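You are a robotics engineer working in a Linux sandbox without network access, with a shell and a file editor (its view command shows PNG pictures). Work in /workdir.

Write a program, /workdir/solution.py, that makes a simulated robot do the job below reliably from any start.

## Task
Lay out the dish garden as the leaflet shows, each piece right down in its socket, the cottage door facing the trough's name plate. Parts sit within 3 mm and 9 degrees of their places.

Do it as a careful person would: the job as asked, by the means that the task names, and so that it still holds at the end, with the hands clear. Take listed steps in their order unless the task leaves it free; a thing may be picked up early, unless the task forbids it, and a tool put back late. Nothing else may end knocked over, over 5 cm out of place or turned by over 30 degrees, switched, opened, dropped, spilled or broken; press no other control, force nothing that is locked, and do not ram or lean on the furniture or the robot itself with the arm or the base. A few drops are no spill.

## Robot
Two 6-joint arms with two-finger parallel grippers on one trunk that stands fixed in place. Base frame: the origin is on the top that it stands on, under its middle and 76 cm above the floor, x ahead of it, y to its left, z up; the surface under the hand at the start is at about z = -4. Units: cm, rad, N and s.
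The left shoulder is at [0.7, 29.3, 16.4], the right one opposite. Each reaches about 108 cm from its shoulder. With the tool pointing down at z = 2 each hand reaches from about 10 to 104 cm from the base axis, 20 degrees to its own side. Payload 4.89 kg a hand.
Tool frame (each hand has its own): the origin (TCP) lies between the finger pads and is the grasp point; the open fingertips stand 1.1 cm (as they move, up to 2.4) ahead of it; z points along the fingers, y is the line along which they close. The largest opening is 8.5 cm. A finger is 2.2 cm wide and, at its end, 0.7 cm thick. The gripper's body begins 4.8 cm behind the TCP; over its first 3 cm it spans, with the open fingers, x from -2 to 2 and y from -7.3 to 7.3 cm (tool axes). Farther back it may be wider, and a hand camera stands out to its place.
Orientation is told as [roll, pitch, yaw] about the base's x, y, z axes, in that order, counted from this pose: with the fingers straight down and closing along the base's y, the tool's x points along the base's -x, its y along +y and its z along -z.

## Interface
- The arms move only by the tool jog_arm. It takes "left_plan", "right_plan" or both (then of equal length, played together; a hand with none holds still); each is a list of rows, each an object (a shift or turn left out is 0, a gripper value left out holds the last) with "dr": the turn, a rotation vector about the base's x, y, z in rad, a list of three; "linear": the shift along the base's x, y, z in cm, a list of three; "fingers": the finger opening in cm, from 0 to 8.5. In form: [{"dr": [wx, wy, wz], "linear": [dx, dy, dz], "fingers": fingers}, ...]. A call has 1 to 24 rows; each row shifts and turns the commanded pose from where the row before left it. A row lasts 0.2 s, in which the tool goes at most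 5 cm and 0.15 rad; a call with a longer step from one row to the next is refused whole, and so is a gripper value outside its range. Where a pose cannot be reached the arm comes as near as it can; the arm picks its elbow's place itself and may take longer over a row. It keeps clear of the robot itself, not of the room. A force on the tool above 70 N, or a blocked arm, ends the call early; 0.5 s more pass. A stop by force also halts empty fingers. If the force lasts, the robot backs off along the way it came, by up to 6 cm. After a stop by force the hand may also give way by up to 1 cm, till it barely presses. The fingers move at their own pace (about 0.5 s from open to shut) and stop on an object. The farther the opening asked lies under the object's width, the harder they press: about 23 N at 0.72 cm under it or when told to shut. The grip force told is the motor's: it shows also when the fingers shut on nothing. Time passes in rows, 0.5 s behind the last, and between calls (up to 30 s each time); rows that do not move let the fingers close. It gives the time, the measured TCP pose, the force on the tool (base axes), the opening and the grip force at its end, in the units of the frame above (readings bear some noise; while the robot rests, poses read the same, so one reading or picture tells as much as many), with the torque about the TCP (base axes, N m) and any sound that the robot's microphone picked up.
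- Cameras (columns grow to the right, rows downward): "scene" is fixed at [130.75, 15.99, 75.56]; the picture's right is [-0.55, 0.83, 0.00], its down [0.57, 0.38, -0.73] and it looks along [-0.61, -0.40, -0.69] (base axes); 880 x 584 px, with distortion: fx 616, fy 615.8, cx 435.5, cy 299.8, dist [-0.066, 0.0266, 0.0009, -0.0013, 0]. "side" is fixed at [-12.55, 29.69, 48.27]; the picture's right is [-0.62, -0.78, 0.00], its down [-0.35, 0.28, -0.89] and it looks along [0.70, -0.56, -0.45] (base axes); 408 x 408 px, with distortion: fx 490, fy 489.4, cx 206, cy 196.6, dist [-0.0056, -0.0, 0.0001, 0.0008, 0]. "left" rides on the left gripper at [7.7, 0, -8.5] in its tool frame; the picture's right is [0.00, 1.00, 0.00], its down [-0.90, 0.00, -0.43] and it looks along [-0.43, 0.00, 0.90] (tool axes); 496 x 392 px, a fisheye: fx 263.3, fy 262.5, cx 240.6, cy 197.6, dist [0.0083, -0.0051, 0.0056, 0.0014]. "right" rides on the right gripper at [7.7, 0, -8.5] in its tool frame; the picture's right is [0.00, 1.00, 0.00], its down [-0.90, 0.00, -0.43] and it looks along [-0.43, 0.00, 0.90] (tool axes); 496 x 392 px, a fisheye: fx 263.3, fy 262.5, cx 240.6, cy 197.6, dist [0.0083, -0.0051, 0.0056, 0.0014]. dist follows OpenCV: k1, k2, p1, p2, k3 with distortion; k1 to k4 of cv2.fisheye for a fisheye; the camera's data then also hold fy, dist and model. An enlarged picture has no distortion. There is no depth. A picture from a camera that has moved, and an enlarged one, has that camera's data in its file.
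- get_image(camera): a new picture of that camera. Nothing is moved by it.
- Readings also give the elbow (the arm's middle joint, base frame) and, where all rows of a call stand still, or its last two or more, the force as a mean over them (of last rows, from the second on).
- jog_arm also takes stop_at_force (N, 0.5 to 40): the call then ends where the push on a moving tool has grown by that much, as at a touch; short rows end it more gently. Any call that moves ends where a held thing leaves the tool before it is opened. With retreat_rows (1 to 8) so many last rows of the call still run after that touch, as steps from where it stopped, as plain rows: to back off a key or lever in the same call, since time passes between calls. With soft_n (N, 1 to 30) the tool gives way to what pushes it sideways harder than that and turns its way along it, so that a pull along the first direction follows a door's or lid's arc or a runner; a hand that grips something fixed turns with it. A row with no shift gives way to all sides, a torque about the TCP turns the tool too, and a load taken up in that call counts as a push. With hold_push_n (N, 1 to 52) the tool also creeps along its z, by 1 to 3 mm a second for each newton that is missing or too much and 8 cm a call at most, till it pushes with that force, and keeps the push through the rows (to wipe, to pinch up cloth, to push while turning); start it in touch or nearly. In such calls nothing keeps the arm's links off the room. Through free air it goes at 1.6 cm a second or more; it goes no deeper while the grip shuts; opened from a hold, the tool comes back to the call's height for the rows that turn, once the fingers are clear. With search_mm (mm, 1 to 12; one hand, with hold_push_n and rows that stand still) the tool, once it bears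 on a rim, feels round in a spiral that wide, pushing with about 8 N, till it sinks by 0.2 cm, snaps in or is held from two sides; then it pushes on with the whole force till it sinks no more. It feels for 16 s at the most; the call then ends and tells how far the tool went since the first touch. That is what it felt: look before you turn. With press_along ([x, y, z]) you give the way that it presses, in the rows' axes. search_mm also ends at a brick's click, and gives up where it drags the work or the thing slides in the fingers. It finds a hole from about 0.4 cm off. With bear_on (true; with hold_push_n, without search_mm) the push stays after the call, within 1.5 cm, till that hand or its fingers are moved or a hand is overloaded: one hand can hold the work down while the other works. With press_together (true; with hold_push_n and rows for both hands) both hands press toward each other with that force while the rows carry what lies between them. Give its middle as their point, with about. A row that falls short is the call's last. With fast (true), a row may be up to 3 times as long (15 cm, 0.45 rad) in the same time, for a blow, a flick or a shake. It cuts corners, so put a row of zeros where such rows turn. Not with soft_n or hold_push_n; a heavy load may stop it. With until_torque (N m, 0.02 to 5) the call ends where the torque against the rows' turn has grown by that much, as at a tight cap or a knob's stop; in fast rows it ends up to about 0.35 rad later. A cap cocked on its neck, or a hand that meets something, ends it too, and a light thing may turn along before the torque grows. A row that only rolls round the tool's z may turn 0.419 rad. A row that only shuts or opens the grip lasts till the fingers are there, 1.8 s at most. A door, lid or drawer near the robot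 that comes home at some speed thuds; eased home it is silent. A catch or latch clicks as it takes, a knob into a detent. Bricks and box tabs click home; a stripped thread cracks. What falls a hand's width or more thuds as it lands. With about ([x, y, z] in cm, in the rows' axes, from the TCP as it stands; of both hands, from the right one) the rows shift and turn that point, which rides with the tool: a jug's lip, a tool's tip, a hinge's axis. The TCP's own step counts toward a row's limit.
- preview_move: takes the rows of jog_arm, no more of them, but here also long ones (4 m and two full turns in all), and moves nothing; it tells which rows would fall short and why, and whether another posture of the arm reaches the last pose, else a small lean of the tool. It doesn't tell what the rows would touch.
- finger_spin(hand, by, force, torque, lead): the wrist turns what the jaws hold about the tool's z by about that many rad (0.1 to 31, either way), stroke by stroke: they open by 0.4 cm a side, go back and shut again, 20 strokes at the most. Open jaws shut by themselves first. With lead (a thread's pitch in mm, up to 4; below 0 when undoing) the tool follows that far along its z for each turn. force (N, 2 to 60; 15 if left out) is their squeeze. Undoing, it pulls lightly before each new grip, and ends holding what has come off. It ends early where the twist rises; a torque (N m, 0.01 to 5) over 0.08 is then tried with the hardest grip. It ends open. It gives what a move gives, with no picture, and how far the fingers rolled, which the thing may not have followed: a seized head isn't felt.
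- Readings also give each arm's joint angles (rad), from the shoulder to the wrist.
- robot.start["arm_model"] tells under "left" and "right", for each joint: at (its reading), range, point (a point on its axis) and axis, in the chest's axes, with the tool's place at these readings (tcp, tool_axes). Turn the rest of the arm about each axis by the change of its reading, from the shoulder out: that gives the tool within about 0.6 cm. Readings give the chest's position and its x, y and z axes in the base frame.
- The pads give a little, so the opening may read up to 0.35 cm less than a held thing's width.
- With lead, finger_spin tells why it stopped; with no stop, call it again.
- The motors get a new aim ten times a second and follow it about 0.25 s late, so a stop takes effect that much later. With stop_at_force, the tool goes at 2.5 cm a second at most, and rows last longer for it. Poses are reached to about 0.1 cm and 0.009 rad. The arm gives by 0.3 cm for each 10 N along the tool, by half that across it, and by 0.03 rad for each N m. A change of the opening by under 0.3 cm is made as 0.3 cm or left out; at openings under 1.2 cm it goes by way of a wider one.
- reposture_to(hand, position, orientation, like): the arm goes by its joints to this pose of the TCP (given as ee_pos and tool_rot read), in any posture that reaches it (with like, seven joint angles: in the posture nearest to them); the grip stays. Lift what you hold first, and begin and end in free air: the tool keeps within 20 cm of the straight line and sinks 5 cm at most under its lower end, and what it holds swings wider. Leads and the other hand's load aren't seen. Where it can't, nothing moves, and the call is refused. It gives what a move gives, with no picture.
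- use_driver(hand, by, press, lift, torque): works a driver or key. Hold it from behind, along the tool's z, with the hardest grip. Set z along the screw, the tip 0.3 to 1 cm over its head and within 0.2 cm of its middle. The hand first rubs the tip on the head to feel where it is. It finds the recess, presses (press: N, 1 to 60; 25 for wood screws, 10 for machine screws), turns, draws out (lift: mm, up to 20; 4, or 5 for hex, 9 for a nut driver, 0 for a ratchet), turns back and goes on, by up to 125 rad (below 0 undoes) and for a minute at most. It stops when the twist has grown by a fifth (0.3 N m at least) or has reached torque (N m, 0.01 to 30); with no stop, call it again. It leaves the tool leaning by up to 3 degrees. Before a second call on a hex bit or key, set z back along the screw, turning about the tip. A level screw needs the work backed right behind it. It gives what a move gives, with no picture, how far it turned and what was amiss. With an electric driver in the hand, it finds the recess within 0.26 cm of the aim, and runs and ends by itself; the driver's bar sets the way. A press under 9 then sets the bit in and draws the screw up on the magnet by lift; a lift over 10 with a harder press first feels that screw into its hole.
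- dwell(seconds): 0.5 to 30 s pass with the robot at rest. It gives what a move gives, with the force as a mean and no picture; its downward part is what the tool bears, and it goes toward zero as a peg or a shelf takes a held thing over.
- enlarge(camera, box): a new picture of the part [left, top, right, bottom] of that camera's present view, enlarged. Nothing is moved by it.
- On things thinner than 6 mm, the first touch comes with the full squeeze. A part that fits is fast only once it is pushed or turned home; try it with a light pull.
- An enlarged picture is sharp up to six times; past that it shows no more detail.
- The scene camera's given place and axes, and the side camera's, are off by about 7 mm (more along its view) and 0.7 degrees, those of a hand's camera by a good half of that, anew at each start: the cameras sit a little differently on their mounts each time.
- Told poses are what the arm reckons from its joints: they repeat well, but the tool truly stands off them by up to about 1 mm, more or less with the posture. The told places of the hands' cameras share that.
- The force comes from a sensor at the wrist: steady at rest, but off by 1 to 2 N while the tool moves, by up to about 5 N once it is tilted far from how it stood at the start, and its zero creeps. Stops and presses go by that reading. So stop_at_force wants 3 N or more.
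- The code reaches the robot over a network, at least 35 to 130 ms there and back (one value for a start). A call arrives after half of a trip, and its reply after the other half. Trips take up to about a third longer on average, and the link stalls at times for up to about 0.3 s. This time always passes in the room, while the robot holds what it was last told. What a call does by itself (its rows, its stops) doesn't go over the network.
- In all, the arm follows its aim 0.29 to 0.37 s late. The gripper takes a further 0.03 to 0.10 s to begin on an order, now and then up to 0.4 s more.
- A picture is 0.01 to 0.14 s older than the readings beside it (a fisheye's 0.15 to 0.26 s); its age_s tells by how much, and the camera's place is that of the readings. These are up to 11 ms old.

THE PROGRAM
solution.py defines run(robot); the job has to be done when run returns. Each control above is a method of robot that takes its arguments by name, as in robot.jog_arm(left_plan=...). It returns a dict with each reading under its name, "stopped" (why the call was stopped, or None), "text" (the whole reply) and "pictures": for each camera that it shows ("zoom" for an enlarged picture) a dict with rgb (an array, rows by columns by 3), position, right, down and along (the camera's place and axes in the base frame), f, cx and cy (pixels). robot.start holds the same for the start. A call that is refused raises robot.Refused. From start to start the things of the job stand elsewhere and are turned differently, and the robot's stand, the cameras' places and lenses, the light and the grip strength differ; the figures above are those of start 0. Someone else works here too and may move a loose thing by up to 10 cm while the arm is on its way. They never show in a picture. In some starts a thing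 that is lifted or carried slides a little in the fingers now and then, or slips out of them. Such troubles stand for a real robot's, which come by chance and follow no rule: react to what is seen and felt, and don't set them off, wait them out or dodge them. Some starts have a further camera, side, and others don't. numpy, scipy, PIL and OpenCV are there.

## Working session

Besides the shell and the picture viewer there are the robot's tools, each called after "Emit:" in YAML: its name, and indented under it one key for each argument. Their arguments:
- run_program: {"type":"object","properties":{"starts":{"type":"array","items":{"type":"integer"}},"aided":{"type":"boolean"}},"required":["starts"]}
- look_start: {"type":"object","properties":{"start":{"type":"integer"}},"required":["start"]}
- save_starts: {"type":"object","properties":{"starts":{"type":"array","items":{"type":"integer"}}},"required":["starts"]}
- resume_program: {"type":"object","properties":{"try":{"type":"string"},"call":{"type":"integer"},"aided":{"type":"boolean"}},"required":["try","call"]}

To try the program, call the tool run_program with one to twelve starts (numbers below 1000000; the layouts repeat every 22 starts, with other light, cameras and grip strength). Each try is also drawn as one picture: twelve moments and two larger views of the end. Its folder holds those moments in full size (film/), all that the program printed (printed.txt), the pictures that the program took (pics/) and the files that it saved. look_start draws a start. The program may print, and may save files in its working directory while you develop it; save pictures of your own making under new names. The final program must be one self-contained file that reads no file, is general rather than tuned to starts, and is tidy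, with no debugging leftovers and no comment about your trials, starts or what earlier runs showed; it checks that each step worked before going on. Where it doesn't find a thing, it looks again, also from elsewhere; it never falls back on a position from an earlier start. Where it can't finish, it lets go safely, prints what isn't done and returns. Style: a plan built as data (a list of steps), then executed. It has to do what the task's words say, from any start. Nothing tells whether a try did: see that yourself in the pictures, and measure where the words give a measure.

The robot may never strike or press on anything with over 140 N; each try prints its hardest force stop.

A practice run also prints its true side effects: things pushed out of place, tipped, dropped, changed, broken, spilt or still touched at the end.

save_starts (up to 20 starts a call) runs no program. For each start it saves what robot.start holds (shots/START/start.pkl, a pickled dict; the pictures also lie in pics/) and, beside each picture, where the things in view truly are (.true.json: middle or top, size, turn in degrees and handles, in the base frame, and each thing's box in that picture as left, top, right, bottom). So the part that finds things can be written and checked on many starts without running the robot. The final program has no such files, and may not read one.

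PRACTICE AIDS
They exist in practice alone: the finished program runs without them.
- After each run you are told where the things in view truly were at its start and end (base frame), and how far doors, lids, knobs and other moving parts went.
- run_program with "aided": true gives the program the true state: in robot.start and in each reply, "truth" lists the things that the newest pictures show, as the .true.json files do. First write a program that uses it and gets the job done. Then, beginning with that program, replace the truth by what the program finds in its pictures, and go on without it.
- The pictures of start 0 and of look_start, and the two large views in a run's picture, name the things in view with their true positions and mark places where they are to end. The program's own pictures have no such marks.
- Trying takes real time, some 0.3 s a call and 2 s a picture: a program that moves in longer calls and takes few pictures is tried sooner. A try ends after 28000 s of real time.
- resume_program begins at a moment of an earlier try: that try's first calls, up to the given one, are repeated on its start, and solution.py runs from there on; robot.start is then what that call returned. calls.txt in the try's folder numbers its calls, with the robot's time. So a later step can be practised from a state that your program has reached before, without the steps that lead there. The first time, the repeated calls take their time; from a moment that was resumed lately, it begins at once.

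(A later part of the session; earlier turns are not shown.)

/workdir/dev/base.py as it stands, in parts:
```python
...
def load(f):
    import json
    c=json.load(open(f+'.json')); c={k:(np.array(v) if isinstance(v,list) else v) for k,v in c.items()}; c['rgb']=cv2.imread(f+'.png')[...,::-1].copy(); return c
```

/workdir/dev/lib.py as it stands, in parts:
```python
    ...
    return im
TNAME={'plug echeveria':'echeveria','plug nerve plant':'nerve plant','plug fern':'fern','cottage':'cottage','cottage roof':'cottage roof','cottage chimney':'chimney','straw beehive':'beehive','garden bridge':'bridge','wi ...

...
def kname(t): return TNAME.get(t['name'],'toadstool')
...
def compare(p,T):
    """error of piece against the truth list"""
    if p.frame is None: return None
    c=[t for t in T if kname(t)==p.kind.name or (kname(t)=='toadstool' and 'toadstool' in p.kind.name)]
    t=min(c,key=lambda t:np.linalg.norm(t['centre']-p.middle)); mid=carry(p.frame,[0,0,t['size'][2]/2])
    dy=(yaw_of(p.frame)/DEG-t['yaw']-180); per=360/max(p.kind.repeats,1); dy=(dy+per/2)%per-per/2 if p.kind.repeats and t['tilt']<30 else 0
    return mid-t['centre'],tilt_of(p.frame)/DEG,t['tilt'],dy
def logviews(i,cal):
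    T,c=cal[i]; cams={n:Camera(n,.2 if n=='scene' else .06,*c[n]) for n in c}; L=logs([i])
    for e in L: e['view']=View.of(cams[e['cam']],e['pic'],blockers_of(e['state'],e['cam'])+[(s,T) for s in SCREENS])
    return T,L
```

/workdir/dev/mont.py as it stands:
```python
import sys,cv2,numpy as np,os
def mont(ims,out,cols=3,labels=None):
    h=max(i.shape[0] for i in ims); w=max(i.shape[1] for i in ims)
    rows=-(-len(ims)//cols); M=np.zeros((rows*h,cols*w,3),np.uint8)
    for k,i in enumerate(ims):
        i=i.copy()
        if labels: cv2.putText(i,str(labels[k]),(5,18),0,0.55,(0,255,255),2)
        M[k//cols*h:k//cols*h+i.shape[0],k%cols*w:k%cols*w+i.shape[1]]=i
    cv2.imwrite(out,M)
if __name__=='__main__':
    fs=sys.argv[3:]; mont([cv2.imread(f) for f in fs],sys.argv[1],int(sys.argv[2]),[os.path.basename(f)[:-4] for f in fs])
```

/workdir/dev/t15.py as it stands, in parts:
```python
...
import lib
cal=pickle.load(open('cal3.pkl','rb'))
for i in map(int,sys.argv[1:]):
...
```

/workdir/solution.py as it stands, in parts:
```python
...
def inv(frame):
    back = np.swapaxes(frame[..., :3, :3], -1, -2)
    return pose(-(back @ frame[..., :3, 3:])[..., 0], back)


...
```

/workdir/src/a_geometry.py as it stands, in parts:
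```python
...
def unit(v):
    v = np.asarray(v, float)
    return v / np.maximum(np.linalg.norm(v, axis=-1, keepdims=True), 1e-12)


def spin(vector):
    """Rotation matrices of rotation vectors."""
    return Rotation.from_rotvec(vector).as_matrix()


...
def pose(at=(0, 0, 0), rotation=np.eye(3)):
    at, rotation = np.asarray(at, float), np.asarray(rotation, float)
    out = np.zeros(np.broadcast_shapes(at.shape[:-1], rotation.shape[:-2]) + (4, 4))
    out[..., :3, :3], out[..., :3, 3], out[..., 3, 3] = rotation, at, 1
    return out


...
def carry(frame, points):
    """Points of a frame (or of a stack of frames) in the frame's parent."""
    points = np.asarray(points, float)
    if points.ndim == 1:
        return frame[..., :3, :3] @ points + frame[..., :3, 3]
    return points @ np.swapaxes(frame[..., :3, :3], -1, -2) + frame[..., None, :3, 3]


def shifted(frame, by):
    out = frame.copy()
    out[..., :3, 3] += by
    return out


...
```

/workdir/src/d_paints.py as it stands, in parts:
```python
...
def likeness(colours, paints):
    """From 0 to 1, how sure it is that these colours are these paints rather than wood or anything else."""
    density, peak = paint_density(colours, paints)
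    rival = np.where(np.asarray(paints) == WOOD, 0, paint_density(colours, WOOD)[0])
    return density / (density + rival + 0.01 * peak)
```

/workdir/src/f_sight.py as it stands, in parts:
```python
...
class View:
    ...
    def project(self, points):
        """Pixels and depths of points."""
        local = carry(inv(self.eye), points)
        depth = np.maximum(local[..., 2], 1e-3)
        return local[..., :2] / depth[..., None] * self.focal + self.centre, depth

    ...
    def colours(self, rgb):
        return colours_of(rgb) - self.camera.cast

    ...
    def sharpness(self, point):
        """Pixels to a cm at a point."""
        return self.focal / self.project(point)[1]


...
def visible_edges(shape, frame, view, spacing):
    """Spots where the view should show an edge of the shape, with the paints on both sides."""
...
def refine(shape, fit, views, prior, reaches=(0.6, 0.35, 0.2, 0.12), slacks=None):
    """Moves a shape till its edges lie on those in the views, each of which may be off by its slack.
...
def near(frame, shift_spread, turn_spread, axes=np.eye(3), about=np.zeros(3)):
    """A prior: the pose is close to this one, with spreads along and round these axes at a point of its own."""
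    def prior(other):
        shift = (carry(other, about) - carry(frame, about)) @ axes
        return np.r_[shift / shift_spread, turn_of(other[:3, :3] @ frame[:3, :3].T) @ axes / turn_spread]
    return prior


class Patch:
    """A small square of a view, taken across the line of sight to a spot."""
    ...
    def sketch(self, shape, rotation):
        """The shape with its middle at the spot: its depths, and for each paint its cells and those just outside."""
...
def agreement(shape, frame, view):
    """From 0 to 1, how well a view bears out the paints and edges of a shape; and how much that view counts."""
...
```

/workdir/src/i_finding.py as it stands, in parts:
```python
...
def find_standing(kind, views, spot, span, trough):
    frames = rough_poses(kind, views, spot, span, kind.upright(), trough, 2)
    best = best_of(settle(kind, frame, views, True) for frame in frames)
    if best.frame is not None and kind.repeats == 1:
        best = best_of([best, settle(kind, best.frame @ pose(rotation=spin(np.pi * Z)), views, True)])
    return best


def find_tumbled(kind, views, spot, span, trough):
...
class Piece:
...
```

View /workdir/v/s0.png

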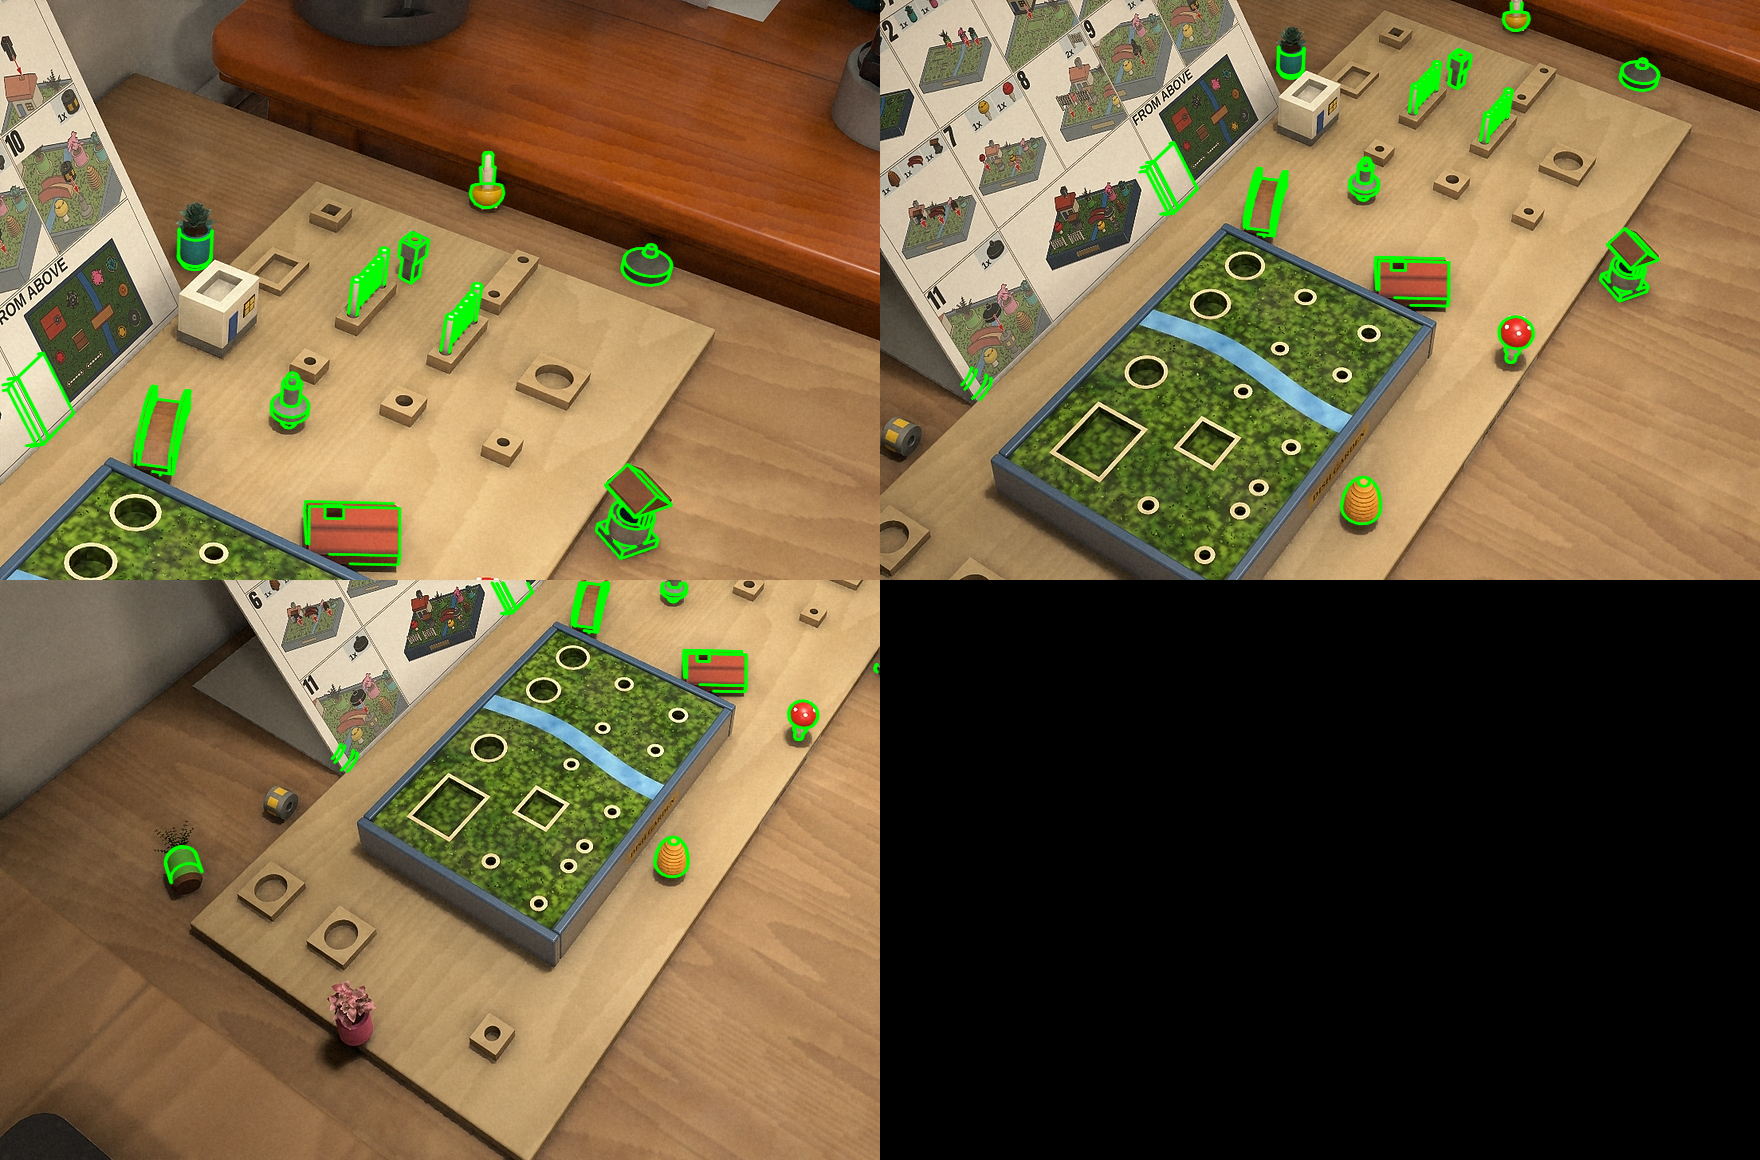

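View /workdir/v/s17.png

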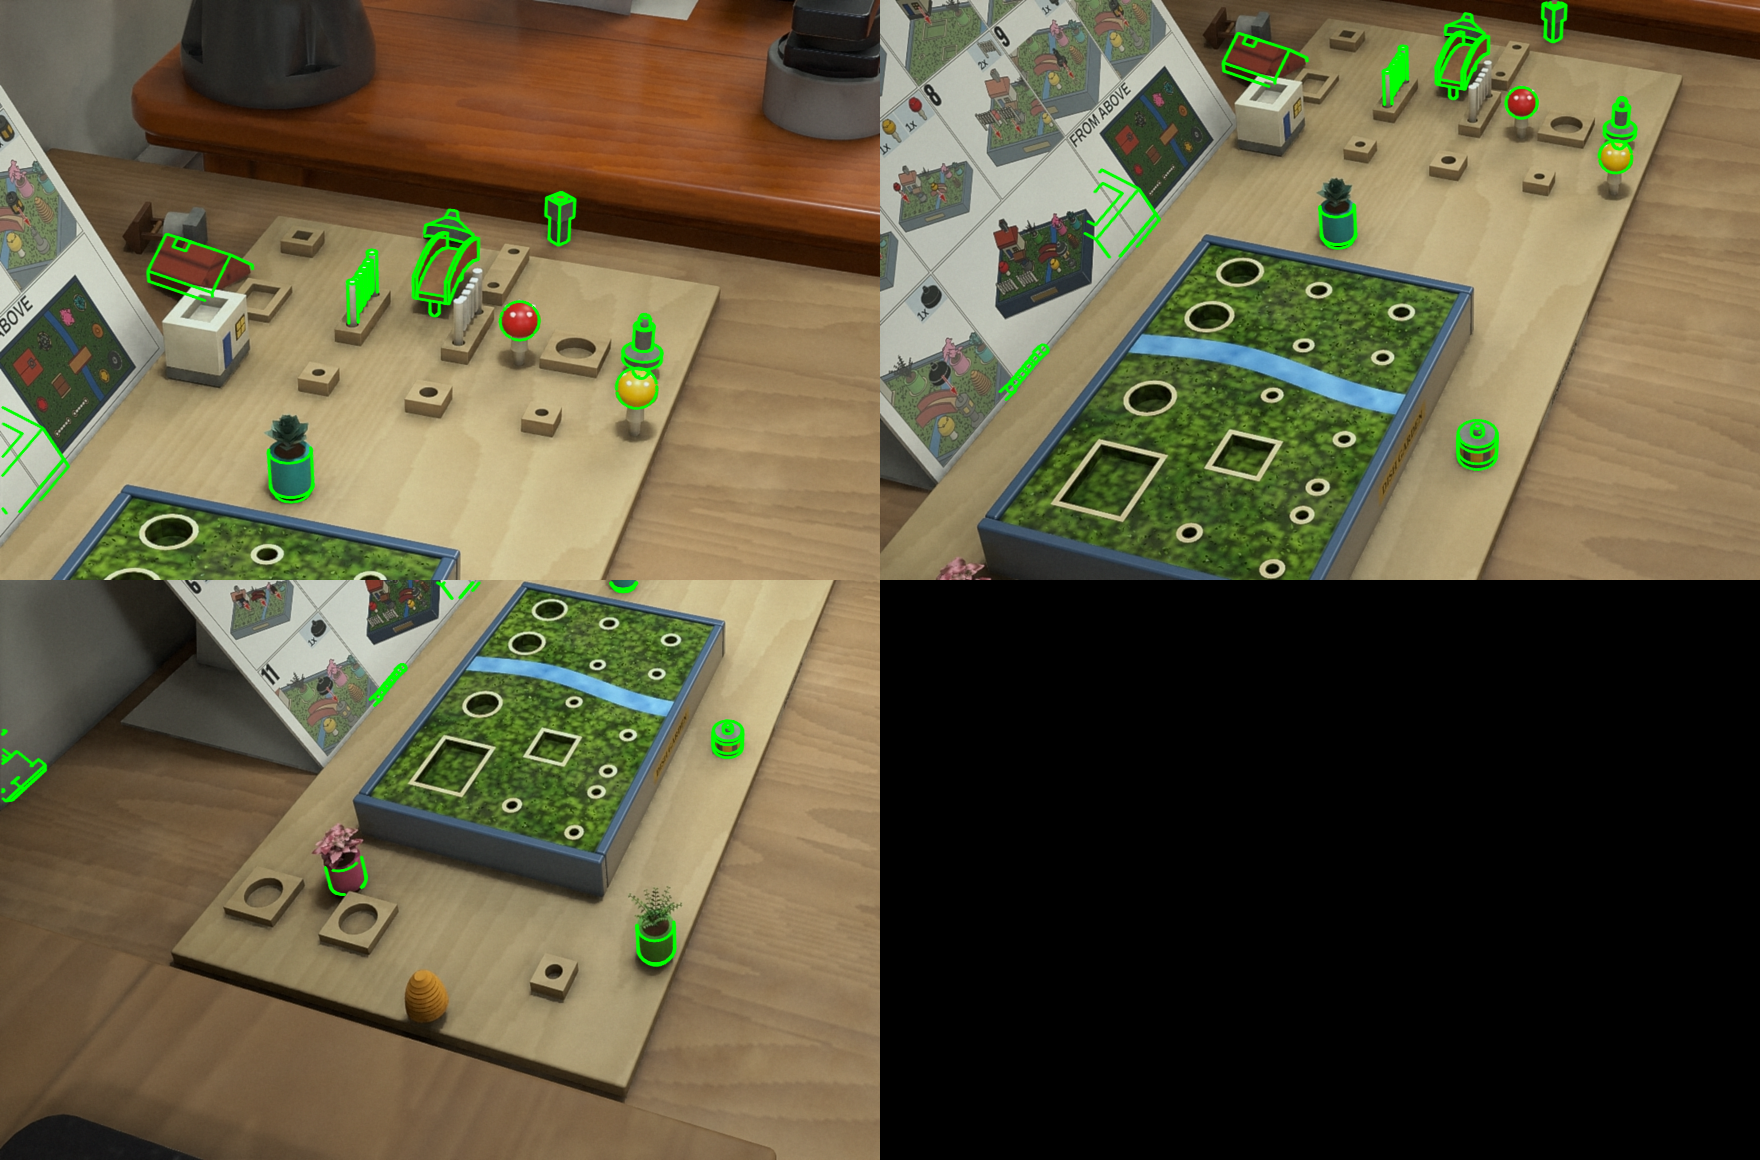

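```bash
cd /workdir/dev; cat > t16.py <<'E'
from lib import *
cal=pickle.load(open('cal3.pkl','rb')); R=[]
for i in(0,17,3,21,14,5):
    T,L=logviews(i,cal)
    tags={}
    for e in L:
        if isinstance(e['tag'],dict): tags.setdefault((e['tag']['name'],tuple(e['tag']['centre'])),(e['tag'],[]))[1].append(e)
    for t,es in tags.values():
        for e in es: e['view'].blockers=e['view'].blockers[:-1]
        vs=[e['view'] for e in es]; t0=time.time(); res=[]
        for k in([kname(t)] if kname(t)!='toadstool' else['red toadstool','yellow toadstool']):
            res.append((find_standing(KINDS[k],vs,np.array(t['centre']),1.0,T) if t['tilt']<3 else find_tumbled(KINDS[k],vs,np.array(t['centre']),1.0,T),k))
        f,k=max(res,key=lambda r:r[0].quality); p=Piece(KINDS[k],f.frame); c=compare(p,[t])
        if c is None: print(i,k,'MISSING'); continue
        ag=[agreement(p.kind.shape,refine(p.kind.shape,Fit(f.frame,[np.zeros(3)]),[v],near(f.frame,.001,.001),(.2,.1)).frame,v)[0] for v in vs]
        print(i,f'{k:17} q {f.quality:.2f} d {c[0]} tilt {c[1]:.0f}/{c[2]} yaw {c[3]:.0f}',np.array(ag),[e['cam'][0] for e in es],round(time.time()-t0,1))
        R.append((i,k,f.frame,[L.index(e) if False else next(n for n,x in enumerate(L) if x is e) for e in es],t))
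pickle.dump(R,open('fits.pkl','wb'))
E
python t16.py
```

```text
0 cottage           q 0.94 d [-0.06  0.03 -0.03] tilt 0/0 yaw 0 [0.85 0.91 0.8 ] ['s', 'l', 'l'] 0.7
0 cottage roof      q 0.98 d [-0.1   0.06 -0.06] tilt 0/0 yaw -0 [0.88 0.91 0.84] ['s', 'l', 'l'] 0.4
0 chimney           q 0.95 d [-0.04  0.   -0.02] tilt 0/0 yaw 0 [0.85 0.88 0.83] ['s', 'l', 'l'] 0.2
0 fern              q 0.88 d [ 0.1   0.02 -0.13] tilt 86/85 yaw 0 [0.88 0.87 0.81] ['s', 'r', 'r'] 0.7
0 red toadstool     q 0.86 d [-0.11  0.04  0.  ] tilt 0/0 yaw 0 [0.78 0.85 0.77] ['s', 'l', 'l'] 0.1
0 fence             q 0.92 d [-0.08 -0.   -0.02] tilt 0/0 yaw 0 [0.87 0.86 0.81] ['s', 'l', 'l'] 0.2
0 well              q 0.91 d [-0.08  0.1  -0.04] tilt 0/0 yaw 0 [0.73 0.74 0.84] ['s', 'l', 'l'] 0.3
0 nerve plant       q 0.96 d [ 0.19  0.04 -0.05] tilt 0/0 yaw 0 [0.87 0.94 0.93] ['s', 'r', 'r'] 0.1
0 lantern post      q 0.96 d [-0.07  0.05 -0.06] tilt 0/0 yaw 0 [0.85 0.89 0.84] ['s', 'l', 'l'] 0.1
0 fence             q 0.88 d [-0.08  0.03 -0.01] tilt 0/0 yaw -0 [0.83 0.88 0.8 ] ['s', 'l', 'l'] 0.2
0 bridge            q 0.78 d [-0.03  0.05 -0.01] tilt 0/0 yaw 0 [0.58 0.6  0.68] ['s', 'l', 'l'] 0.6
0 firebox           q 0.84 d [-0.05  0.04  0.08] tilt 90/90 yaw 0 [0.85 0.79 0.83] ['s', 'r', 'r'] 0.4
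0 yellow toadstool  q 0.88 d [-0.07  0.05 -0.11] tilt 162/163 yaw 0 [0.84 0.81 0.8 ] ['s', 'l', 'l'] 1.5
0 echeveria         q 0.95 d [-0.03  0.22 -0.02] tilt 0/0 yaw 0 [0.88 0.83 0.81] ['s', 'l', 'l'] 0.1
0 lantern roof      q 0.88 d [-0.11  0.04 -0.01] tilt 0/0 yaw 0 [0.81 0.84 0.78] ['s', 'l', 'l'] 0.1
0 beehive           q 0.98 d [0.01 0.   0.05] tilt 0/0 yaw 0 [0.94 0.96 0.9 ] ['s', 'r', 'r'] 0.1
17 cottage           q 0.81 d [ 0.01 -0.04  0.02] tilt 0/0 yaw 0 [0.7  0.76 0.55] ['s', 'l', 'l'] 0.5
17 cottage roof      q 0.81 d [0.02 0.01 0.05] tilt 7/9 yaw 180 [0.68 0.73 0.7 ] ['s', 'l', 'l'] 5.1
17 chimney           q 0.91 d [ 0.09 -0.02  0.04] tilt 0/0 yaw 1 [0.79 0.72 0.7 ] ['s', 'l', 'l'] 0.2
17 fern              q 0.94 d [-0.09  0.15  0.03] tilt 0/0 yaw 0 [0.78 0.9  0.87] ['s', 'r', 'r'] 0.1
17 red toadstool     q 0.77 d [-0.01 -0.03  0.03] tilt 0/0 yaw 0 [0.65 0.68 0.48] ['s', 'l', 'l'] 0.2
17 fence             q 0.83 d [ 0.   -0.03  0.03] tilt 0/0 yaw 0 [0.77 0.77 0.61] ['s', 'l', 'l'] 0.3
17 well              q 0.59 d [-0.15 -0.03  0.25] tilt 90/90 yaw 0 [0.49 0.53 0.64] ['s', 'l', 'l'] 3.8
17 nerve plant       q 0.96 d [-0.1   0.3  -0.07] tilt 0/0 yaw 0 [0.71 0.93 0.85] ['s', 'r', 'r'] 0.1
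17 lantern post      q 0.89 d [ 0.05 -0.05 -0.02] tilt 0/0 yaw 0 [0.75 0.8  0.7 ] ['s', 'l', 'l'] 0.1
17 fence             q 0.72 d [ 0.   -0.03  0.03] tilt 0/0 yaw 0 [0.68 0.71 0.51] ['s', 'l', 'l'] 0.3
17 bridge            q 0.81 d [ 0.04 -0.06  0.04] tilt 0/0 yaw 0 [0.75 0.71 0.64] ['s', 'l', 'l'] 0.5
17 firebox           q 0.81 d [ 0.02 -0.06  0.03] tilt 0/0 yaw 0 [0.6  0.68 0.49] ['s', 'l', 'l'] 0.2
17 yellow toadstool  q 0.76 d [-0.02 -0.04  0.03] tilt 0/0 yaw 0 [0.59 0.67 0.47] ['s', 'l', 'l'] 0.2
17 echeveria         q 0.94 d [ 0.2  -0.02  0.02] tilt 0/0 yaw 0 [0.86 0.54 0.69] ['s', 'l', 'l'] 0.2
17 lantern roof      q 0.78 d [ 0.08 -0.02  0.16] tilt 39/38 yaw 0 [0.49 0.79 0.75] ['s', 'l', 'l'] 0.5
17 beehive           q 0.98 d [0.02 0.13 0.03] tilt 0/0 yaw 0 [0.85 0.91 0.83] ['s', 'r', 'r'] 0.1
3 cottage           q 0.96 d [0.07 0.1  0.02] tilt 0/0 yaw -0 [0.67 0.74 0.72] ['s', 'l', 'l'] 0.7
3 cottage roof      q 0.94 d [0.18 0.19 0.08] tilt 11/11 yaw -1 [0.83 0.81 0.84] ['s', 'l', 'l'] 6.5
3 chimney           q 0.96 d [0.26 0.11 0.03] tilt 0/0 yaw 0 [0.3  0.89 0.77] ['s', 'l', 'l'] 0.2
3 fern              q 0.83 d [-0.15  0.25  0.03] tilt 0/0 yaw 0 [0.55 0.74 0.69] ['s', 'r', 'r'] 0.2
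3 red toadstool     q 0.85 d [0.14 0.12 0.04] tilt 0/0 yaw 0 [0.49 0.67 0.58] ['s', 'l', 'l'] 0.2
3 fence             q 0.96 d [0.11 0.1  0.03] tilt 0/0 yaw -0 [0.62 0.6  0.58] ['s', 'l', 'l'] 0.3
3 well              q 0.89 d [ 0.09  0.15 -0.01] tilt 0/0 yaw -0 [0.71 0.72 0.62] ['s', 'l', 'l'] 0.4
3 nerve plant       q 0.94 d [-0.29 -0.03 -0.28] tilt 87/87 yaw 0 [0.67 0.94 0.93] ['s', 'r', 'r'] 0.8
3 lantern post      q 0.96 d [ 0.13  0.14 -0.01] tilt 0/0 yaw 0 [0.68 0.81 0.67] ['s', 'l', 'l'] 0.2
3 fence             q 0.94 d [0.09 0.08 0.02] tilt 0/0 yaw -0 [0.62 0.58 0.57] ['s', 'l', 'l'] 0.3
3 bridge            q 0.62 d [0.4  0.44 0.32] tilt 10/10 yaw -0 [0.66 0.48 0.67] ['s', 'l', 'l'] 7.1
3 firebox           q 0.88 d [0.09 0.13 0.04] tilt 0/0 yaw 0 [0.7  0.75 0.55] ['s', 'l', 'l'] 0.2
3 yellow toadstool  q 0.85 d [0.04 0.06 0.03] tilt 0/0 yaw 0 [0.53 0.63 0.57] ['s', 'l', 'l'] 0.2
3 echeveria         q 0.91 d [ 0.13 -0.08  0.02] tilt 0/0 yaw 0 [0.53 0.73 0.72] ['s', 'l', 'l'] 0.2
3 lantern roof      q 0.81 d [0.26 0.08 0.02] tilt 0/0 yaw 0 [0.52 0.71 0.73] ['s', 'l', 'l'] 0.2
3 beehive           q 1.00 d [-0.18  0.13  0.02] tilt 0/0 yaw 0 [0.7  0.9  0.75] ['s', 'r', 'r'] 0.1
21 cottage           q 0.98 d [ 0.09 -0.1   0.01] tilt 0/0 yaw -0 [0.74 0.91 0.89] ['s', 'l', 'l'] 0.7
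21 cottage roof      q 1.00 d [ 0.08 -0.06 -0.02] tilt 0/0 yaw 0 [0.9  0.94 0.89] ['s', 'l', 'l'] 0.5
21 chimney           q 0.92 d [ 0.09 -0.08  0.02] tilt 0/0 yaw 0 [0.77 0.85 0.83] ['s', 'l', 'l'] 0.2
21 fern              q 0.90 d [-0.11 -0.04  0.01] tilt 85/85 yaw 0 [0.87 0.87 0.85] ['s', 'r', 'r'] 0.9
21 red toadstool     q 0.85 d [ 0.1  -0.11  0.04] tilt 0/0 yaw 0 [0.65 0.78 0.7 ] ['s', 'l', 'l'] 0.2
21 fence             q 0.93 d [ 0.1  -0.07  0.02] tilt 0/0 yaw 0 [0.76 0.81 0.82] ['s', 'l', 'l'] 0.2
21 well              q 0.91 d [ 0.09 -0.07 -0.01] tilt 0/0 yaw -1 [0.77 0.84 0.82] ['s', 'l', 'l'] 0.4
21 nerve plant       q 0.87 d [ 0.04  0.11 -0.05] tilt 0/0 yaw 0 [0.7  0.92 0.86] ['s', 'r', 'r'] 0.2
21 lantern post      q 0.93 d [ 0.09 -0.01  0.15] tilt 107/107 yaw 0 [0.84 0.93 0.93] ['s', 'l', 'l'] 1.0
21 fence             q 0.89 d [ 0.07 -0.07  0.01] tilt 0/0 yaw 0 [0.76 0.84 0.79] ['s', 'l', 'l'] 0.3
21 bridge            q 0.71 d [ 0.08 -0.15  0.02] tilt 15/15 yaw 0 [0.72 0.57 0.76] ['s', 'l', 'l'] 7.0
21 firebox           q 0.87 d [0.03 0.   0.  ] tilt 0/0 yaw 0 [0.85 0.76 0.87] ['s', 'r', 'r'] 0.1
21 yellow toadstool  q 0.85 d [ 0.06 -0.11  0.04] tilt 0/0 yaw 0 [0.69 0.79 0.7 ] ['s', 'l', 'l'] 0.1
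21 echeveria         q 0.94 d [-0.07 -0.02 -0.02] tilt 89/88 yaw 0 [0.86 0.91 0.9 ] ['s', 'l', 'l'] 0.8
21 lantern roof      q 0.84 d [ 0.1  -0.1   0.07] tilt 30/30 yaw 0 [0.82 0.78 0.82] ['s', 'l', 'l'] 0.4
21 beehive           q 1.00 d [ 0.01 -0.01  0.05] tilt 0/0 yaw 0 [0.97 0.97 0.95] ['s', 'r', 'r'] 0.1
14 cottage           q 0.86 d [0.16 0.01 0.16] tilt 90/90 yaw 0 [0.68 0.81 0.82] ['s', 'l', 'l'] 7.9
14 cottage roof      q 0.97 d [ 0.07 -0.04  0.  ] tilt 0/0 yaw -0 [0.73 0.8  0.71] ['s', 'l', 'l'] 0.4
14 chimney           q 0.89 d [ 0.14 -0.07  0.05] tilt 0/0 yaw -0 [0.48 0.82 0.64] ['s', 'l', 'l'] 0.1
14 fern              q 0.93 d [-0.13 -0.    0.04] tilt 0/0 yaw 0 [0.84 0.95 0.87] ['s', 'r', 'r'] 0.1
14 red toadstool     q 0.84 d [ 0.12 -0.04  0.06] tilt 0/0 yaw 0 [0.54 0.74 0.54] ['s', 'l', 'l'] 0.1
14 fence             q 0.90 d [ 0.17 -0.07  0.04] tilt 0/0 yaw 0 [0.63 0.82 0.67] ['s', 'l', 'l'] 0.2
14 well              q 0.87 d [ 0.15 -0.08  0.01] tilt 0/0 yaw 0 [0.54 0.83 0.65] ['s', 'l', 'l'] 0.3
14 nerve plant       q 0.83 d [-0.05 -0.08 -0.05] tilt 0/0 yaw 0 [0.58 0.97 0.94] ['s', 'r', 'r'] 0.1
14 lantern post      q 0.94 d [ 0.13 -0.08 -0.01] tilt 0/0 yaw 0 [0.56 0.88 0.71] ['s', 'l', 'l'] 0.1
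14 fence             q 0.87 d [ 0.15 -0.07  0.05] tilt 0/0 yaw 0 [0.62 0.74 0.6 ] ['s', 'l', 'l'] 0.2
14 bridge            q 0.74 d [ 0.16 -0.02  0.06] tilt 0/0 yaw 0 [0.5  0.62 0.61] ['s', 'l', 'l'] 0.3
14 firebox           q 0.85 d [-0.03  0.09 -0.01] tilt 0/0 yaw 0 [0.77 0.83 0.77] ['s', 'r', 'r'] 0.1
14 yellow toadstool  q 0.86 d [ 0.15 -0.11  0.06] tilt 0/0 yaw 0 [0.5  0.77 0.64] ['s', 'l', 'l'] 0.1
14 echeveria         q 0.94 d [-0.01  0.13  0.03] tilt 0/0 yaw 0 [0.7  0.83 0.74] ['s', 'l', 'l'] 0.1
14 lantern roof      q 0.84 d [ 0.14 -0.07  0.04] tilt 0/0 yaw 0 [0.6  0.78 0.53] ['s', 'l', 'l'] 0.1
14 beehive           q 0.92 d [-0.07  0.02 -0.07] tilt 106/106 yaw 0 [0.85 0.89 0.92] ['s', 'r', 'r'] 0.4
5 cottage           q 0.92 d [ 0.21  0.02 -0.  ] tilt 0/0 yaw -0 [0.69 0.62 0.61] ['s', 'l', 'l'] 0.5
5 cottage roof      q 0.98 d [ 0.12 -0.04 -0.04] tilt 0/0 yaw -0 [0.88 0.76 0.76] ['s', 'l', 'l'] 0.4
5 chimney           q 0.89 d [0.18 0.06 0.02] tilt 0/0 yaw -2 [0.54 0.6  0.47] ['s', 'l', 'l'] 0.2
5 fern              q 0.94 d [ 0.   -0.13  0.04] tilt 0/0 yaw 0 [0.84 0.93 0.91] ['s', 'r', 'r'] 0.1
5 red toadstool     q 0.85 d [0.2  0.03 0.02] tilt 0/0 yaw 0 [0.62 0.68 0.59] ['s', 'l', 'l'] 0.1
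5 fence             q 0.89 d [0.16 0.01 0.01] tilt 0/0 yaw 0 [0.7  0.62 0.55] ['s', 'l', 'l'] 0.2
5 well              q 0.88 d [ 0.25  0.14 -0.02] tilt 0/0 yaw 0 [0.65 0.7  0.57] ['s', 'l', 'l'] 0.3
5 nerve plant       q 0.94 d [-0.27 -0.15 -0.06] tilt 0/0 yaw 0 [0.83 0.96 0.87] ['s', 'r', 'r'] 0.1
5 lantern post      q 0.88 d [0.22 0.16 0.06] tilt 107/107 yaw 0 [0.5  0.73 0.64] ['s', 'l', 'l'] 0.6
5 fence             q 0.86 d [0.16 0.   0.02] tilt 0/0 yaw 0 [0.67 0.6  0.52] ['s', 'l', 'l'] 0.2
5 bridge            q 0.73 d [0.17 0.07 0.02] tilt 0/0 yaw -0 [0.62 0.37 0.57] ['s', 'l', 'l'] 0.4
5 firebox           q 0.84 d [0.13 0.14 0.01] tilt 90/90 yaw 0 [0.48 0.62 0.58] ['s', 'l', 'l'] 0.4
5 yellow toadstool  q 0.79 d [ 0.17 -0.    0.01] tilt 0/0 yaw 0 [0.54 0.65 0.58] ['s', 'l', 'l'] 0.1
5 echeveria         q 0.96 d [0.16 0.1  0.01] tilt 0/0 yaw 0 [0.66 0.63 0.65] ['s', 'l', 'l'] 0.1
5 lantern roof      q 0.77 d [ 0.32 -0.45 -0.95] tilt 159/33 yaw 0 [0.61 0.75 0.73] ['s', 'l', 'l'] 0.4
5 beehive           q 0.99 d [-0.03 -0.04  0.04] tilt 0/0 yaw 0 [0.93 0.94 0.9 ] ['s', 'r', 'r'] 0.1
```

```bash
cd /workdir/dev; cat > t17.py <<'E'
from lib import *
cal=pickle.load(open('cal3.pkl','rb')); R=pickle.load(open('fits.pkl','rb'))
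want=[(17,'cottage roof'),(5,'lantern roof'),(3,'bridge'),(17,'well')] if len(sys.argv)<2 else eval(sys.argv[1])
ims=[]
for w in want:
    i,k,fr,idx,t=next(r for r in R if r[:2]==w); T,L=logviews(i,cal)
    for n in idx:
        v=L[n]['view']; v.blockers=[]; c,_=v.project(carry(fr,KINDS[k].shape.middle)); h=4*v.sharpness(fr[:3,3]); s=400/(2*h)
        M=np.array([[s,0,200-s*c[0]],[0,s,200-s*c[1]]]); im=cv2.warpAffine(np.clip(v.rgb[...,::-1]*1.4,0,255).astype(np.uint8),M,(400,400),flags=cv2.INTER_CUBIC)
        for p in visible_edges(KINDS[k].shape,fr,v,.15).pixels: cv2.circle(im,tuple(np.round((M@[*p,1])*8).astype(int)),8,(0,255,0),-1,cv2.LINE_AA,3)
        ims.append(im)
mont(ims,'/workdir/v/a.png',3)
E
python t17.py
cat > col2.py <<'E'
from lib import *
cal=pickle.load(open('cal3.pkl','rb')); R=pickle.load(open('fits.pkl','rb')); S={}; rng=np.random.default_rng(0)
for s in cal:
    T,L=logviews(s,cal)
    for i,k,fr,idx,t in R:
        if i!=s or (i,k) in[(17,'cottage roof'),(5,'lantern roof')]: continue
        sh=KINDS[k].shape; vs=[L[n]['view'] for n in idx]
        for v in vs: v.blockers=v.blockers[:-1]
        fit=refine(sh,Fit(fr,np.zeros((len(vs),3))),vs,near(fr,.001,.001),(.3,.15))
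        for v,d in zip(vs,fit.shifts):
            f=shifted(fr,d); p=Patch(v,carry(f,sh.middle),sh.radius+.5,.08); dep,areas=p.sketch(sh,f[:3,:3])
            for paint,own,ar in areas:
                m=(cv2.erode(np.uint8(own),np.ones((3,3)))>0)&(p.open_range>dep)
                if m.sum()>8: c=p.colours[m]; S.setdefault((PAINT_NAMES[paint],k if PAINT_NAMES[paint] in('white','soil','stone') else ''),[]).append(c[rng.integers(len(c),size=150)])
            m=(cv2.dilate(np.uint8(np.isfinite(dep)),np.ones((9,9)))==0)&(p.open_range>p.range+1)
            if m.sum()>8: c=p.colours[m]; S.setdefault(('wood',''),[]).append(c[rng.integers(len(c),size=150)])
pickle.dump(S,open('col2.pkl','wb'))
mad=lambda c:1.48*np.median(abs(c-np.median(c,0)),0)
W=np.vstack(S['wood',''])
for (n,k),s in sorted(S.items()):
    c=np.vstack(s); m=np.median(c,0); w=unit(m[1:]-NEUTRAL); a=(c[:,1:]-m[1:])@w; h=(c[:,1:]-m[1:])@[-w[1],w[0]]; j=PAINT_NAMES.index(n)
    print(f'{n:8}{k:17}',m,'L',mad(c[:,0]).round(2),'along',np.percentile(a,[5,16,84,95]),'hue',np.percentile(h,[5,16,84,95]),'like',likeness(c,j).mean().round(2),'false',likeness(W,j).mean().round(2),'corr',np.corrcoef(c[:,0],a)[0,1].round(2))
E
python col2.py
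```

```text
amber                     [ 4.58  0.26 -0.83] L 0.26 along [-0.15 -0.08  0.1   0.13] hue [-0.05 -0.03  0.06  0.14] like 0.94 false 0.02 corr 0.07
blue                      [ 4.25 -0.16  0.29] L 0.2 along [-0.29 -0.2   0.21  0.31] hue [-0.13 -0.11  0.12  0.17] like 0.95 false 0.02 corr -0.75
bore                      [ 3.35  0.07 -0.15] L 0.52 along [-0.03 -0.02  0.04  0.1 ] hue [-0.08 -0.05  0.02  0.05] like 0.88 false 0.03 corr -0.4
brick                     [ 4.51  0.8  -0.36] L 0.16 along [-0.16 -0.06  0.03  0.05] hue [-0.04 -0.02  0.03  0.05] like 0.98 false 0.0 corr 0.06
clay                      [ 4.66  0.64 -0.54] L 0.16 along [-0.04 -0.02  0.04  0.07] hue [-0.04 -0.02  0.02  0.03] like 0.98 false 0.01 corr -0.85
deck                      [ 4.63  0.41 -0.52] L 0.17 along [-0.14 -0.09  0.09  0.16] hue [-0.05 -0.03  0.03  0.05] like 0.86 false 0.21 corr -0.68
flue                      [ 3.75  0.74 -0.26] L 0.32 along [-0.24 -0.12  0.16  0.31] hue [-0.08 -0.04  0.03  0.06] like 0.94 false 0.01 corr -0.78
lime                      [ 3.93 -0.47 -1.23] L 0.47 along [-0.25 -0.15  0.11  0.2 ] hue [-0.12 -0.09  0.1   0.19] like 0.93 false 0.0 corr -0.62
panes                     [ 4.33  0.27 -0.89] L 0.69 along [-0.76 -0.68  0.52  0.72] hue [-0.12 -0.09  0.07  0.1 ] like 0.77 false 0.06 corr -0.1
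pink                      [4.25 0.86 0.15] L 0.36 along [-0.14 -0.06  0.04  0.07] hue [-0.17 -0.09  0.08  0.14] like 0.94 false 0.0 corr -0.3
plaster                   [ 5.08  0.1  -0.2 ] L 0.3 along [-0.05 -0.03  0.07  0.11] hue [-0.02 -0.02  0.01  0.02] like 0.91 false 0.03 corr -0.47
rail                      [ 4.18  0.98 -0.48] L 0.37 along [-0.38 -0.25  0.18  0.24] hue [-0.31 -0.18  0.17  0.22] like 0.6 false 0.01 corr -0.62
recess                    [ 4.82  0.11 -0.22] L 0.31 along [-0.04 -0.04  0.04  0.06] hue [-0.02 -0.01  0.01  0.02] like 0.97 false 0.04 corr -0.52
red                       [ 4.17  1.5  -0.33] L 0.42 along [-1.1  -0.47  0.19  0.29] hue [-0.26 -0.16  0.1   0.13] like 0.9 false 0.01 corr -0.86
slate                     [ 4.24  0.04 -0.17] L 0.31 along [-0.05 -0.02  0.05  0.11] hue [-0.02 -0.02  0.03  0.06] like 0.89 false 0.02 corr -0.3
soil    beehive           [ 3.51  0.52 -0.6 ] L 0.98 along [-0.42 -0.28  0.15  0.19] hue [-0.09 -0.05  0.1   0.11] like 0.87 false 0.1 corr -0.94
soil    bridge            [ 3.47  0.49 -0.61] L 0.23 along [-0.12 -0.06  0.09  0.13] hue [-0.07 -0.05  0.02  0.04] like 0.95 false 0.1 corr -0.79
soil    echeveria         [ 3.4   0.52 -0.51] L 0.41 along [-0.19 -0.12  0.11  0.17] hue [-0.1  -0.07  0.06  0.09] like 0.98 false 0.1 corr -0.66
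soil    fern              [ 3.69  0.52 -0.53] L 0.6 along [-0.06 -0.04  0.09  0.16] hue [-0.05 -0.03  0.05  0.1 ] like 0.97 false 0.1 corr -0.77
soil    nerve plant       [ 3.95  0.52 -0.55] L 0.2 along [-0.06 -0.04  0.07  0.1 ] hue [-0.07 -0.04  0.07  0.14] like 0.95 false 0.1 corr -0.37
stone   chimney           [ 4.33  0.1  -0.18] L 0.22 along [-0.07 -0.05  0.06  0.1 ] hue [-0.02 -0.02  0.01  0.03] like 0.93 false 0.03 corr -0.41
stone   cottage           [ 4.22  0.11 -0.2 ] L 0.21 along [-0.11 -0.06  0.05  0.07] hue [-0.02 -0.01  0.01  0.04] like 0.93 false 0.03 corr 0.35
stone   firebox           [ 4.52  0.07 -0.15] L 0.58 along [-0.03 -0.02  0.07  0.13] hue [-0.02 -0.01  0.02  0.03] like 0.94 false 0.03 corr -0.59
stone   lantern post      [ 4.56  0.07 -0.15] L 0.33 along [-0.05 -0.02  0.05  0.1 ] hue [-0.02 -0.01  0.01  0.03] like 0.96 false 0.03 corr -0.45
stone   well              [ 4.41  0.12 -0.2 ] L 0.24 along [-0.11 -0.05  0.04  0.09] hue [-0.03 -0.02  0.02  0.03] like 0.92 false 0.03 corr -0.05
straw                     [ 4.48  0.48 -1.11] L 0.31 along [-0.17 -0.09  0.13  0.31] hue [-0.07 -0.03  0.01  0.03] like 0.97 false 0.0 corr -0.86
teal                      [ 4.19 -0.91 -0.12] L 0.2 along [-0.42 -0.24  0.12  0.17] hue [-0.06 -0.03  0.08  0.14] like 0.96 false 0.01 corr -0.04
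timber                    [ 4.06  0.48 -0.48] L 0.34 along [-0.23 -0.12  0.1   0.19] hue [-0.11 -0.06  0.04  0.06] like 0.85 false 0.11 corr -0.62
water                     [ 3.04 -0.33  0.18] L 0.26 along [-0.3  -0.23  0.26  0.32] hue [-0.09 -0.07  0.07  0.13] like 0.86 false 0.01 corr -0.74
white   fence             [ 5.01  0.12 -0.2 ] L 0.18 along [-0.13 -0.07  0.05  0.1 ] hue [-0.03 -0.02  0.01  0.02] like 0.9 false 0.03 corr -0.78
white   red toadstool     [ 4.76  0.16 -0.25] L 0.2 along [-0.1  -0.07  0.08  0.14] hue [-0.03 -0.02  0.02  0.04] like 0.67 false 0.03 corr -0.38
white   yellow toadstool  [ 4.82  0.15 -0.23] L 0.25 along [-0.06 -0.04  0.09  0.17] hue [-0.03 -0.02  0.01  0.02] like 0.7 false 0.03 corr -0.62
wood                      [ 4.67  0.24 -0.4 ] L 0.49 along [-0.1  -0.05  0.1   0.28] hue [-0.04 -0.02  0.05  0.08] like 0.85 false 0.85 corr -0.62
yellow                    [ 4.44  0.3  -2.02] L 0.55 along [-1.64 -1.1   0.91  1.25] hue [-0.16 -0.1   0.08  0.11] like 0.85 false 0.01 corr -0.93
```

View /workdir/v/a.png

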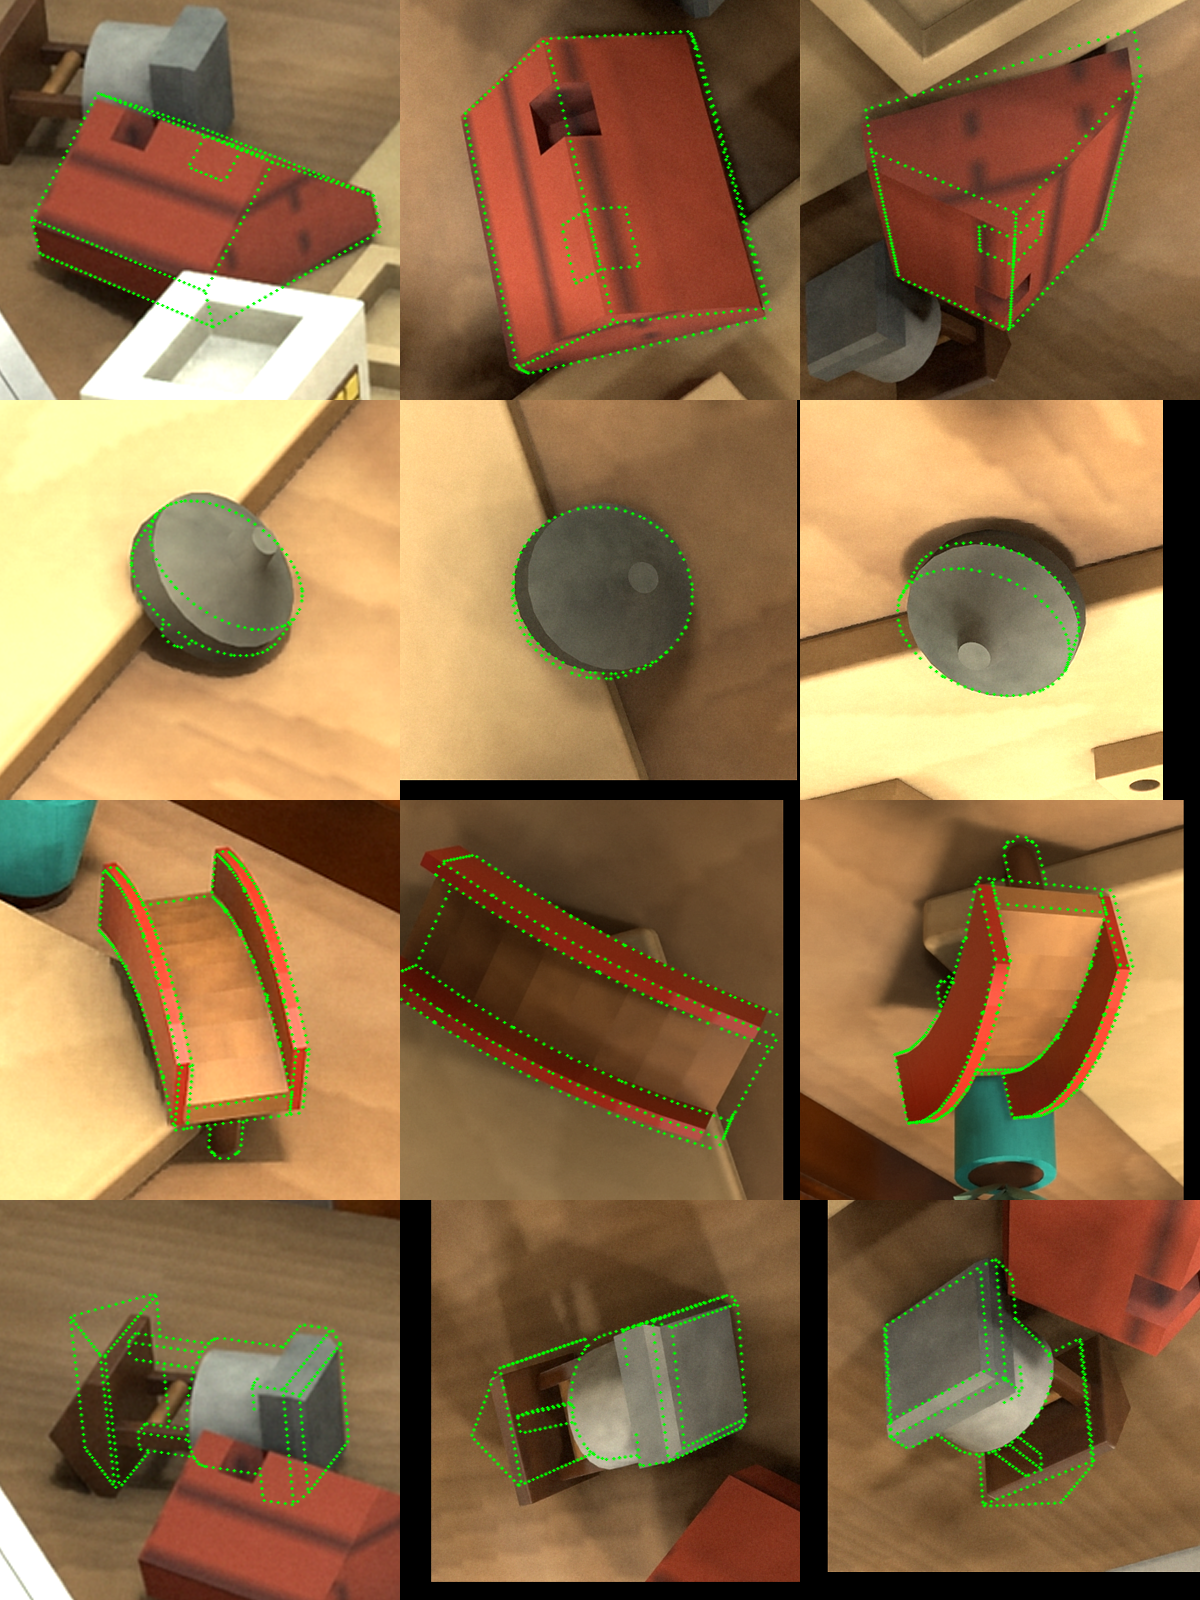

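```bash
cd /workdir/dev; cat > t18.py <<'E'
from lib import *
cal=pickle.load(open('cal3.pkl','rb')); ims=[]
for i in cal:
    T,L=logviews(i,cal); v=[e['view'] for e in L if e['tag']==('tile',12)][0]; im=v.rgb[...,::-1].copy()
    print(i,carry(inv(T),v.eye[:3,3]))
    for (x,z),c in(((33.6,12),(0,255,0)),((31.6,16),(0,0,255)),((35,14),(255,0,0))):
        p=v.project(carry(T,[[x,y,z] for y in np.arange(-37,30,1.)]))[0]
        for q in p: cv2.circle(im,tuple(q.round().astype(int)),2,c,-1)
    e=[[x,y,0] for x in(-33.4,9.6) for y in np.arange(0,30.6,1.)]+[[x,y,0] for y in(0,30.5) for x in np.arange(-33.4,9.6,1.)]
    for q in v.project(carry(T@pose([0,-15.6,-4],spin(2.085*X)),e))[0]: cv2.circle(im,tuple(q.round().astype(int)),2,(255,0,255),-1)
    ims.append(im)
mont(ims,'/workdir/v/a.png',2,list(cal))
E
python t18.py
```

```text
0 [50.86 35.11 75.46]
17 [61.37 32.76 61.8 ]
3 [43.67 50.15 73.71]
21 [39.41 35.66 90.15]
14 [74.33 64.42 75.88]
5 [68.41 57.64 90.88]
```

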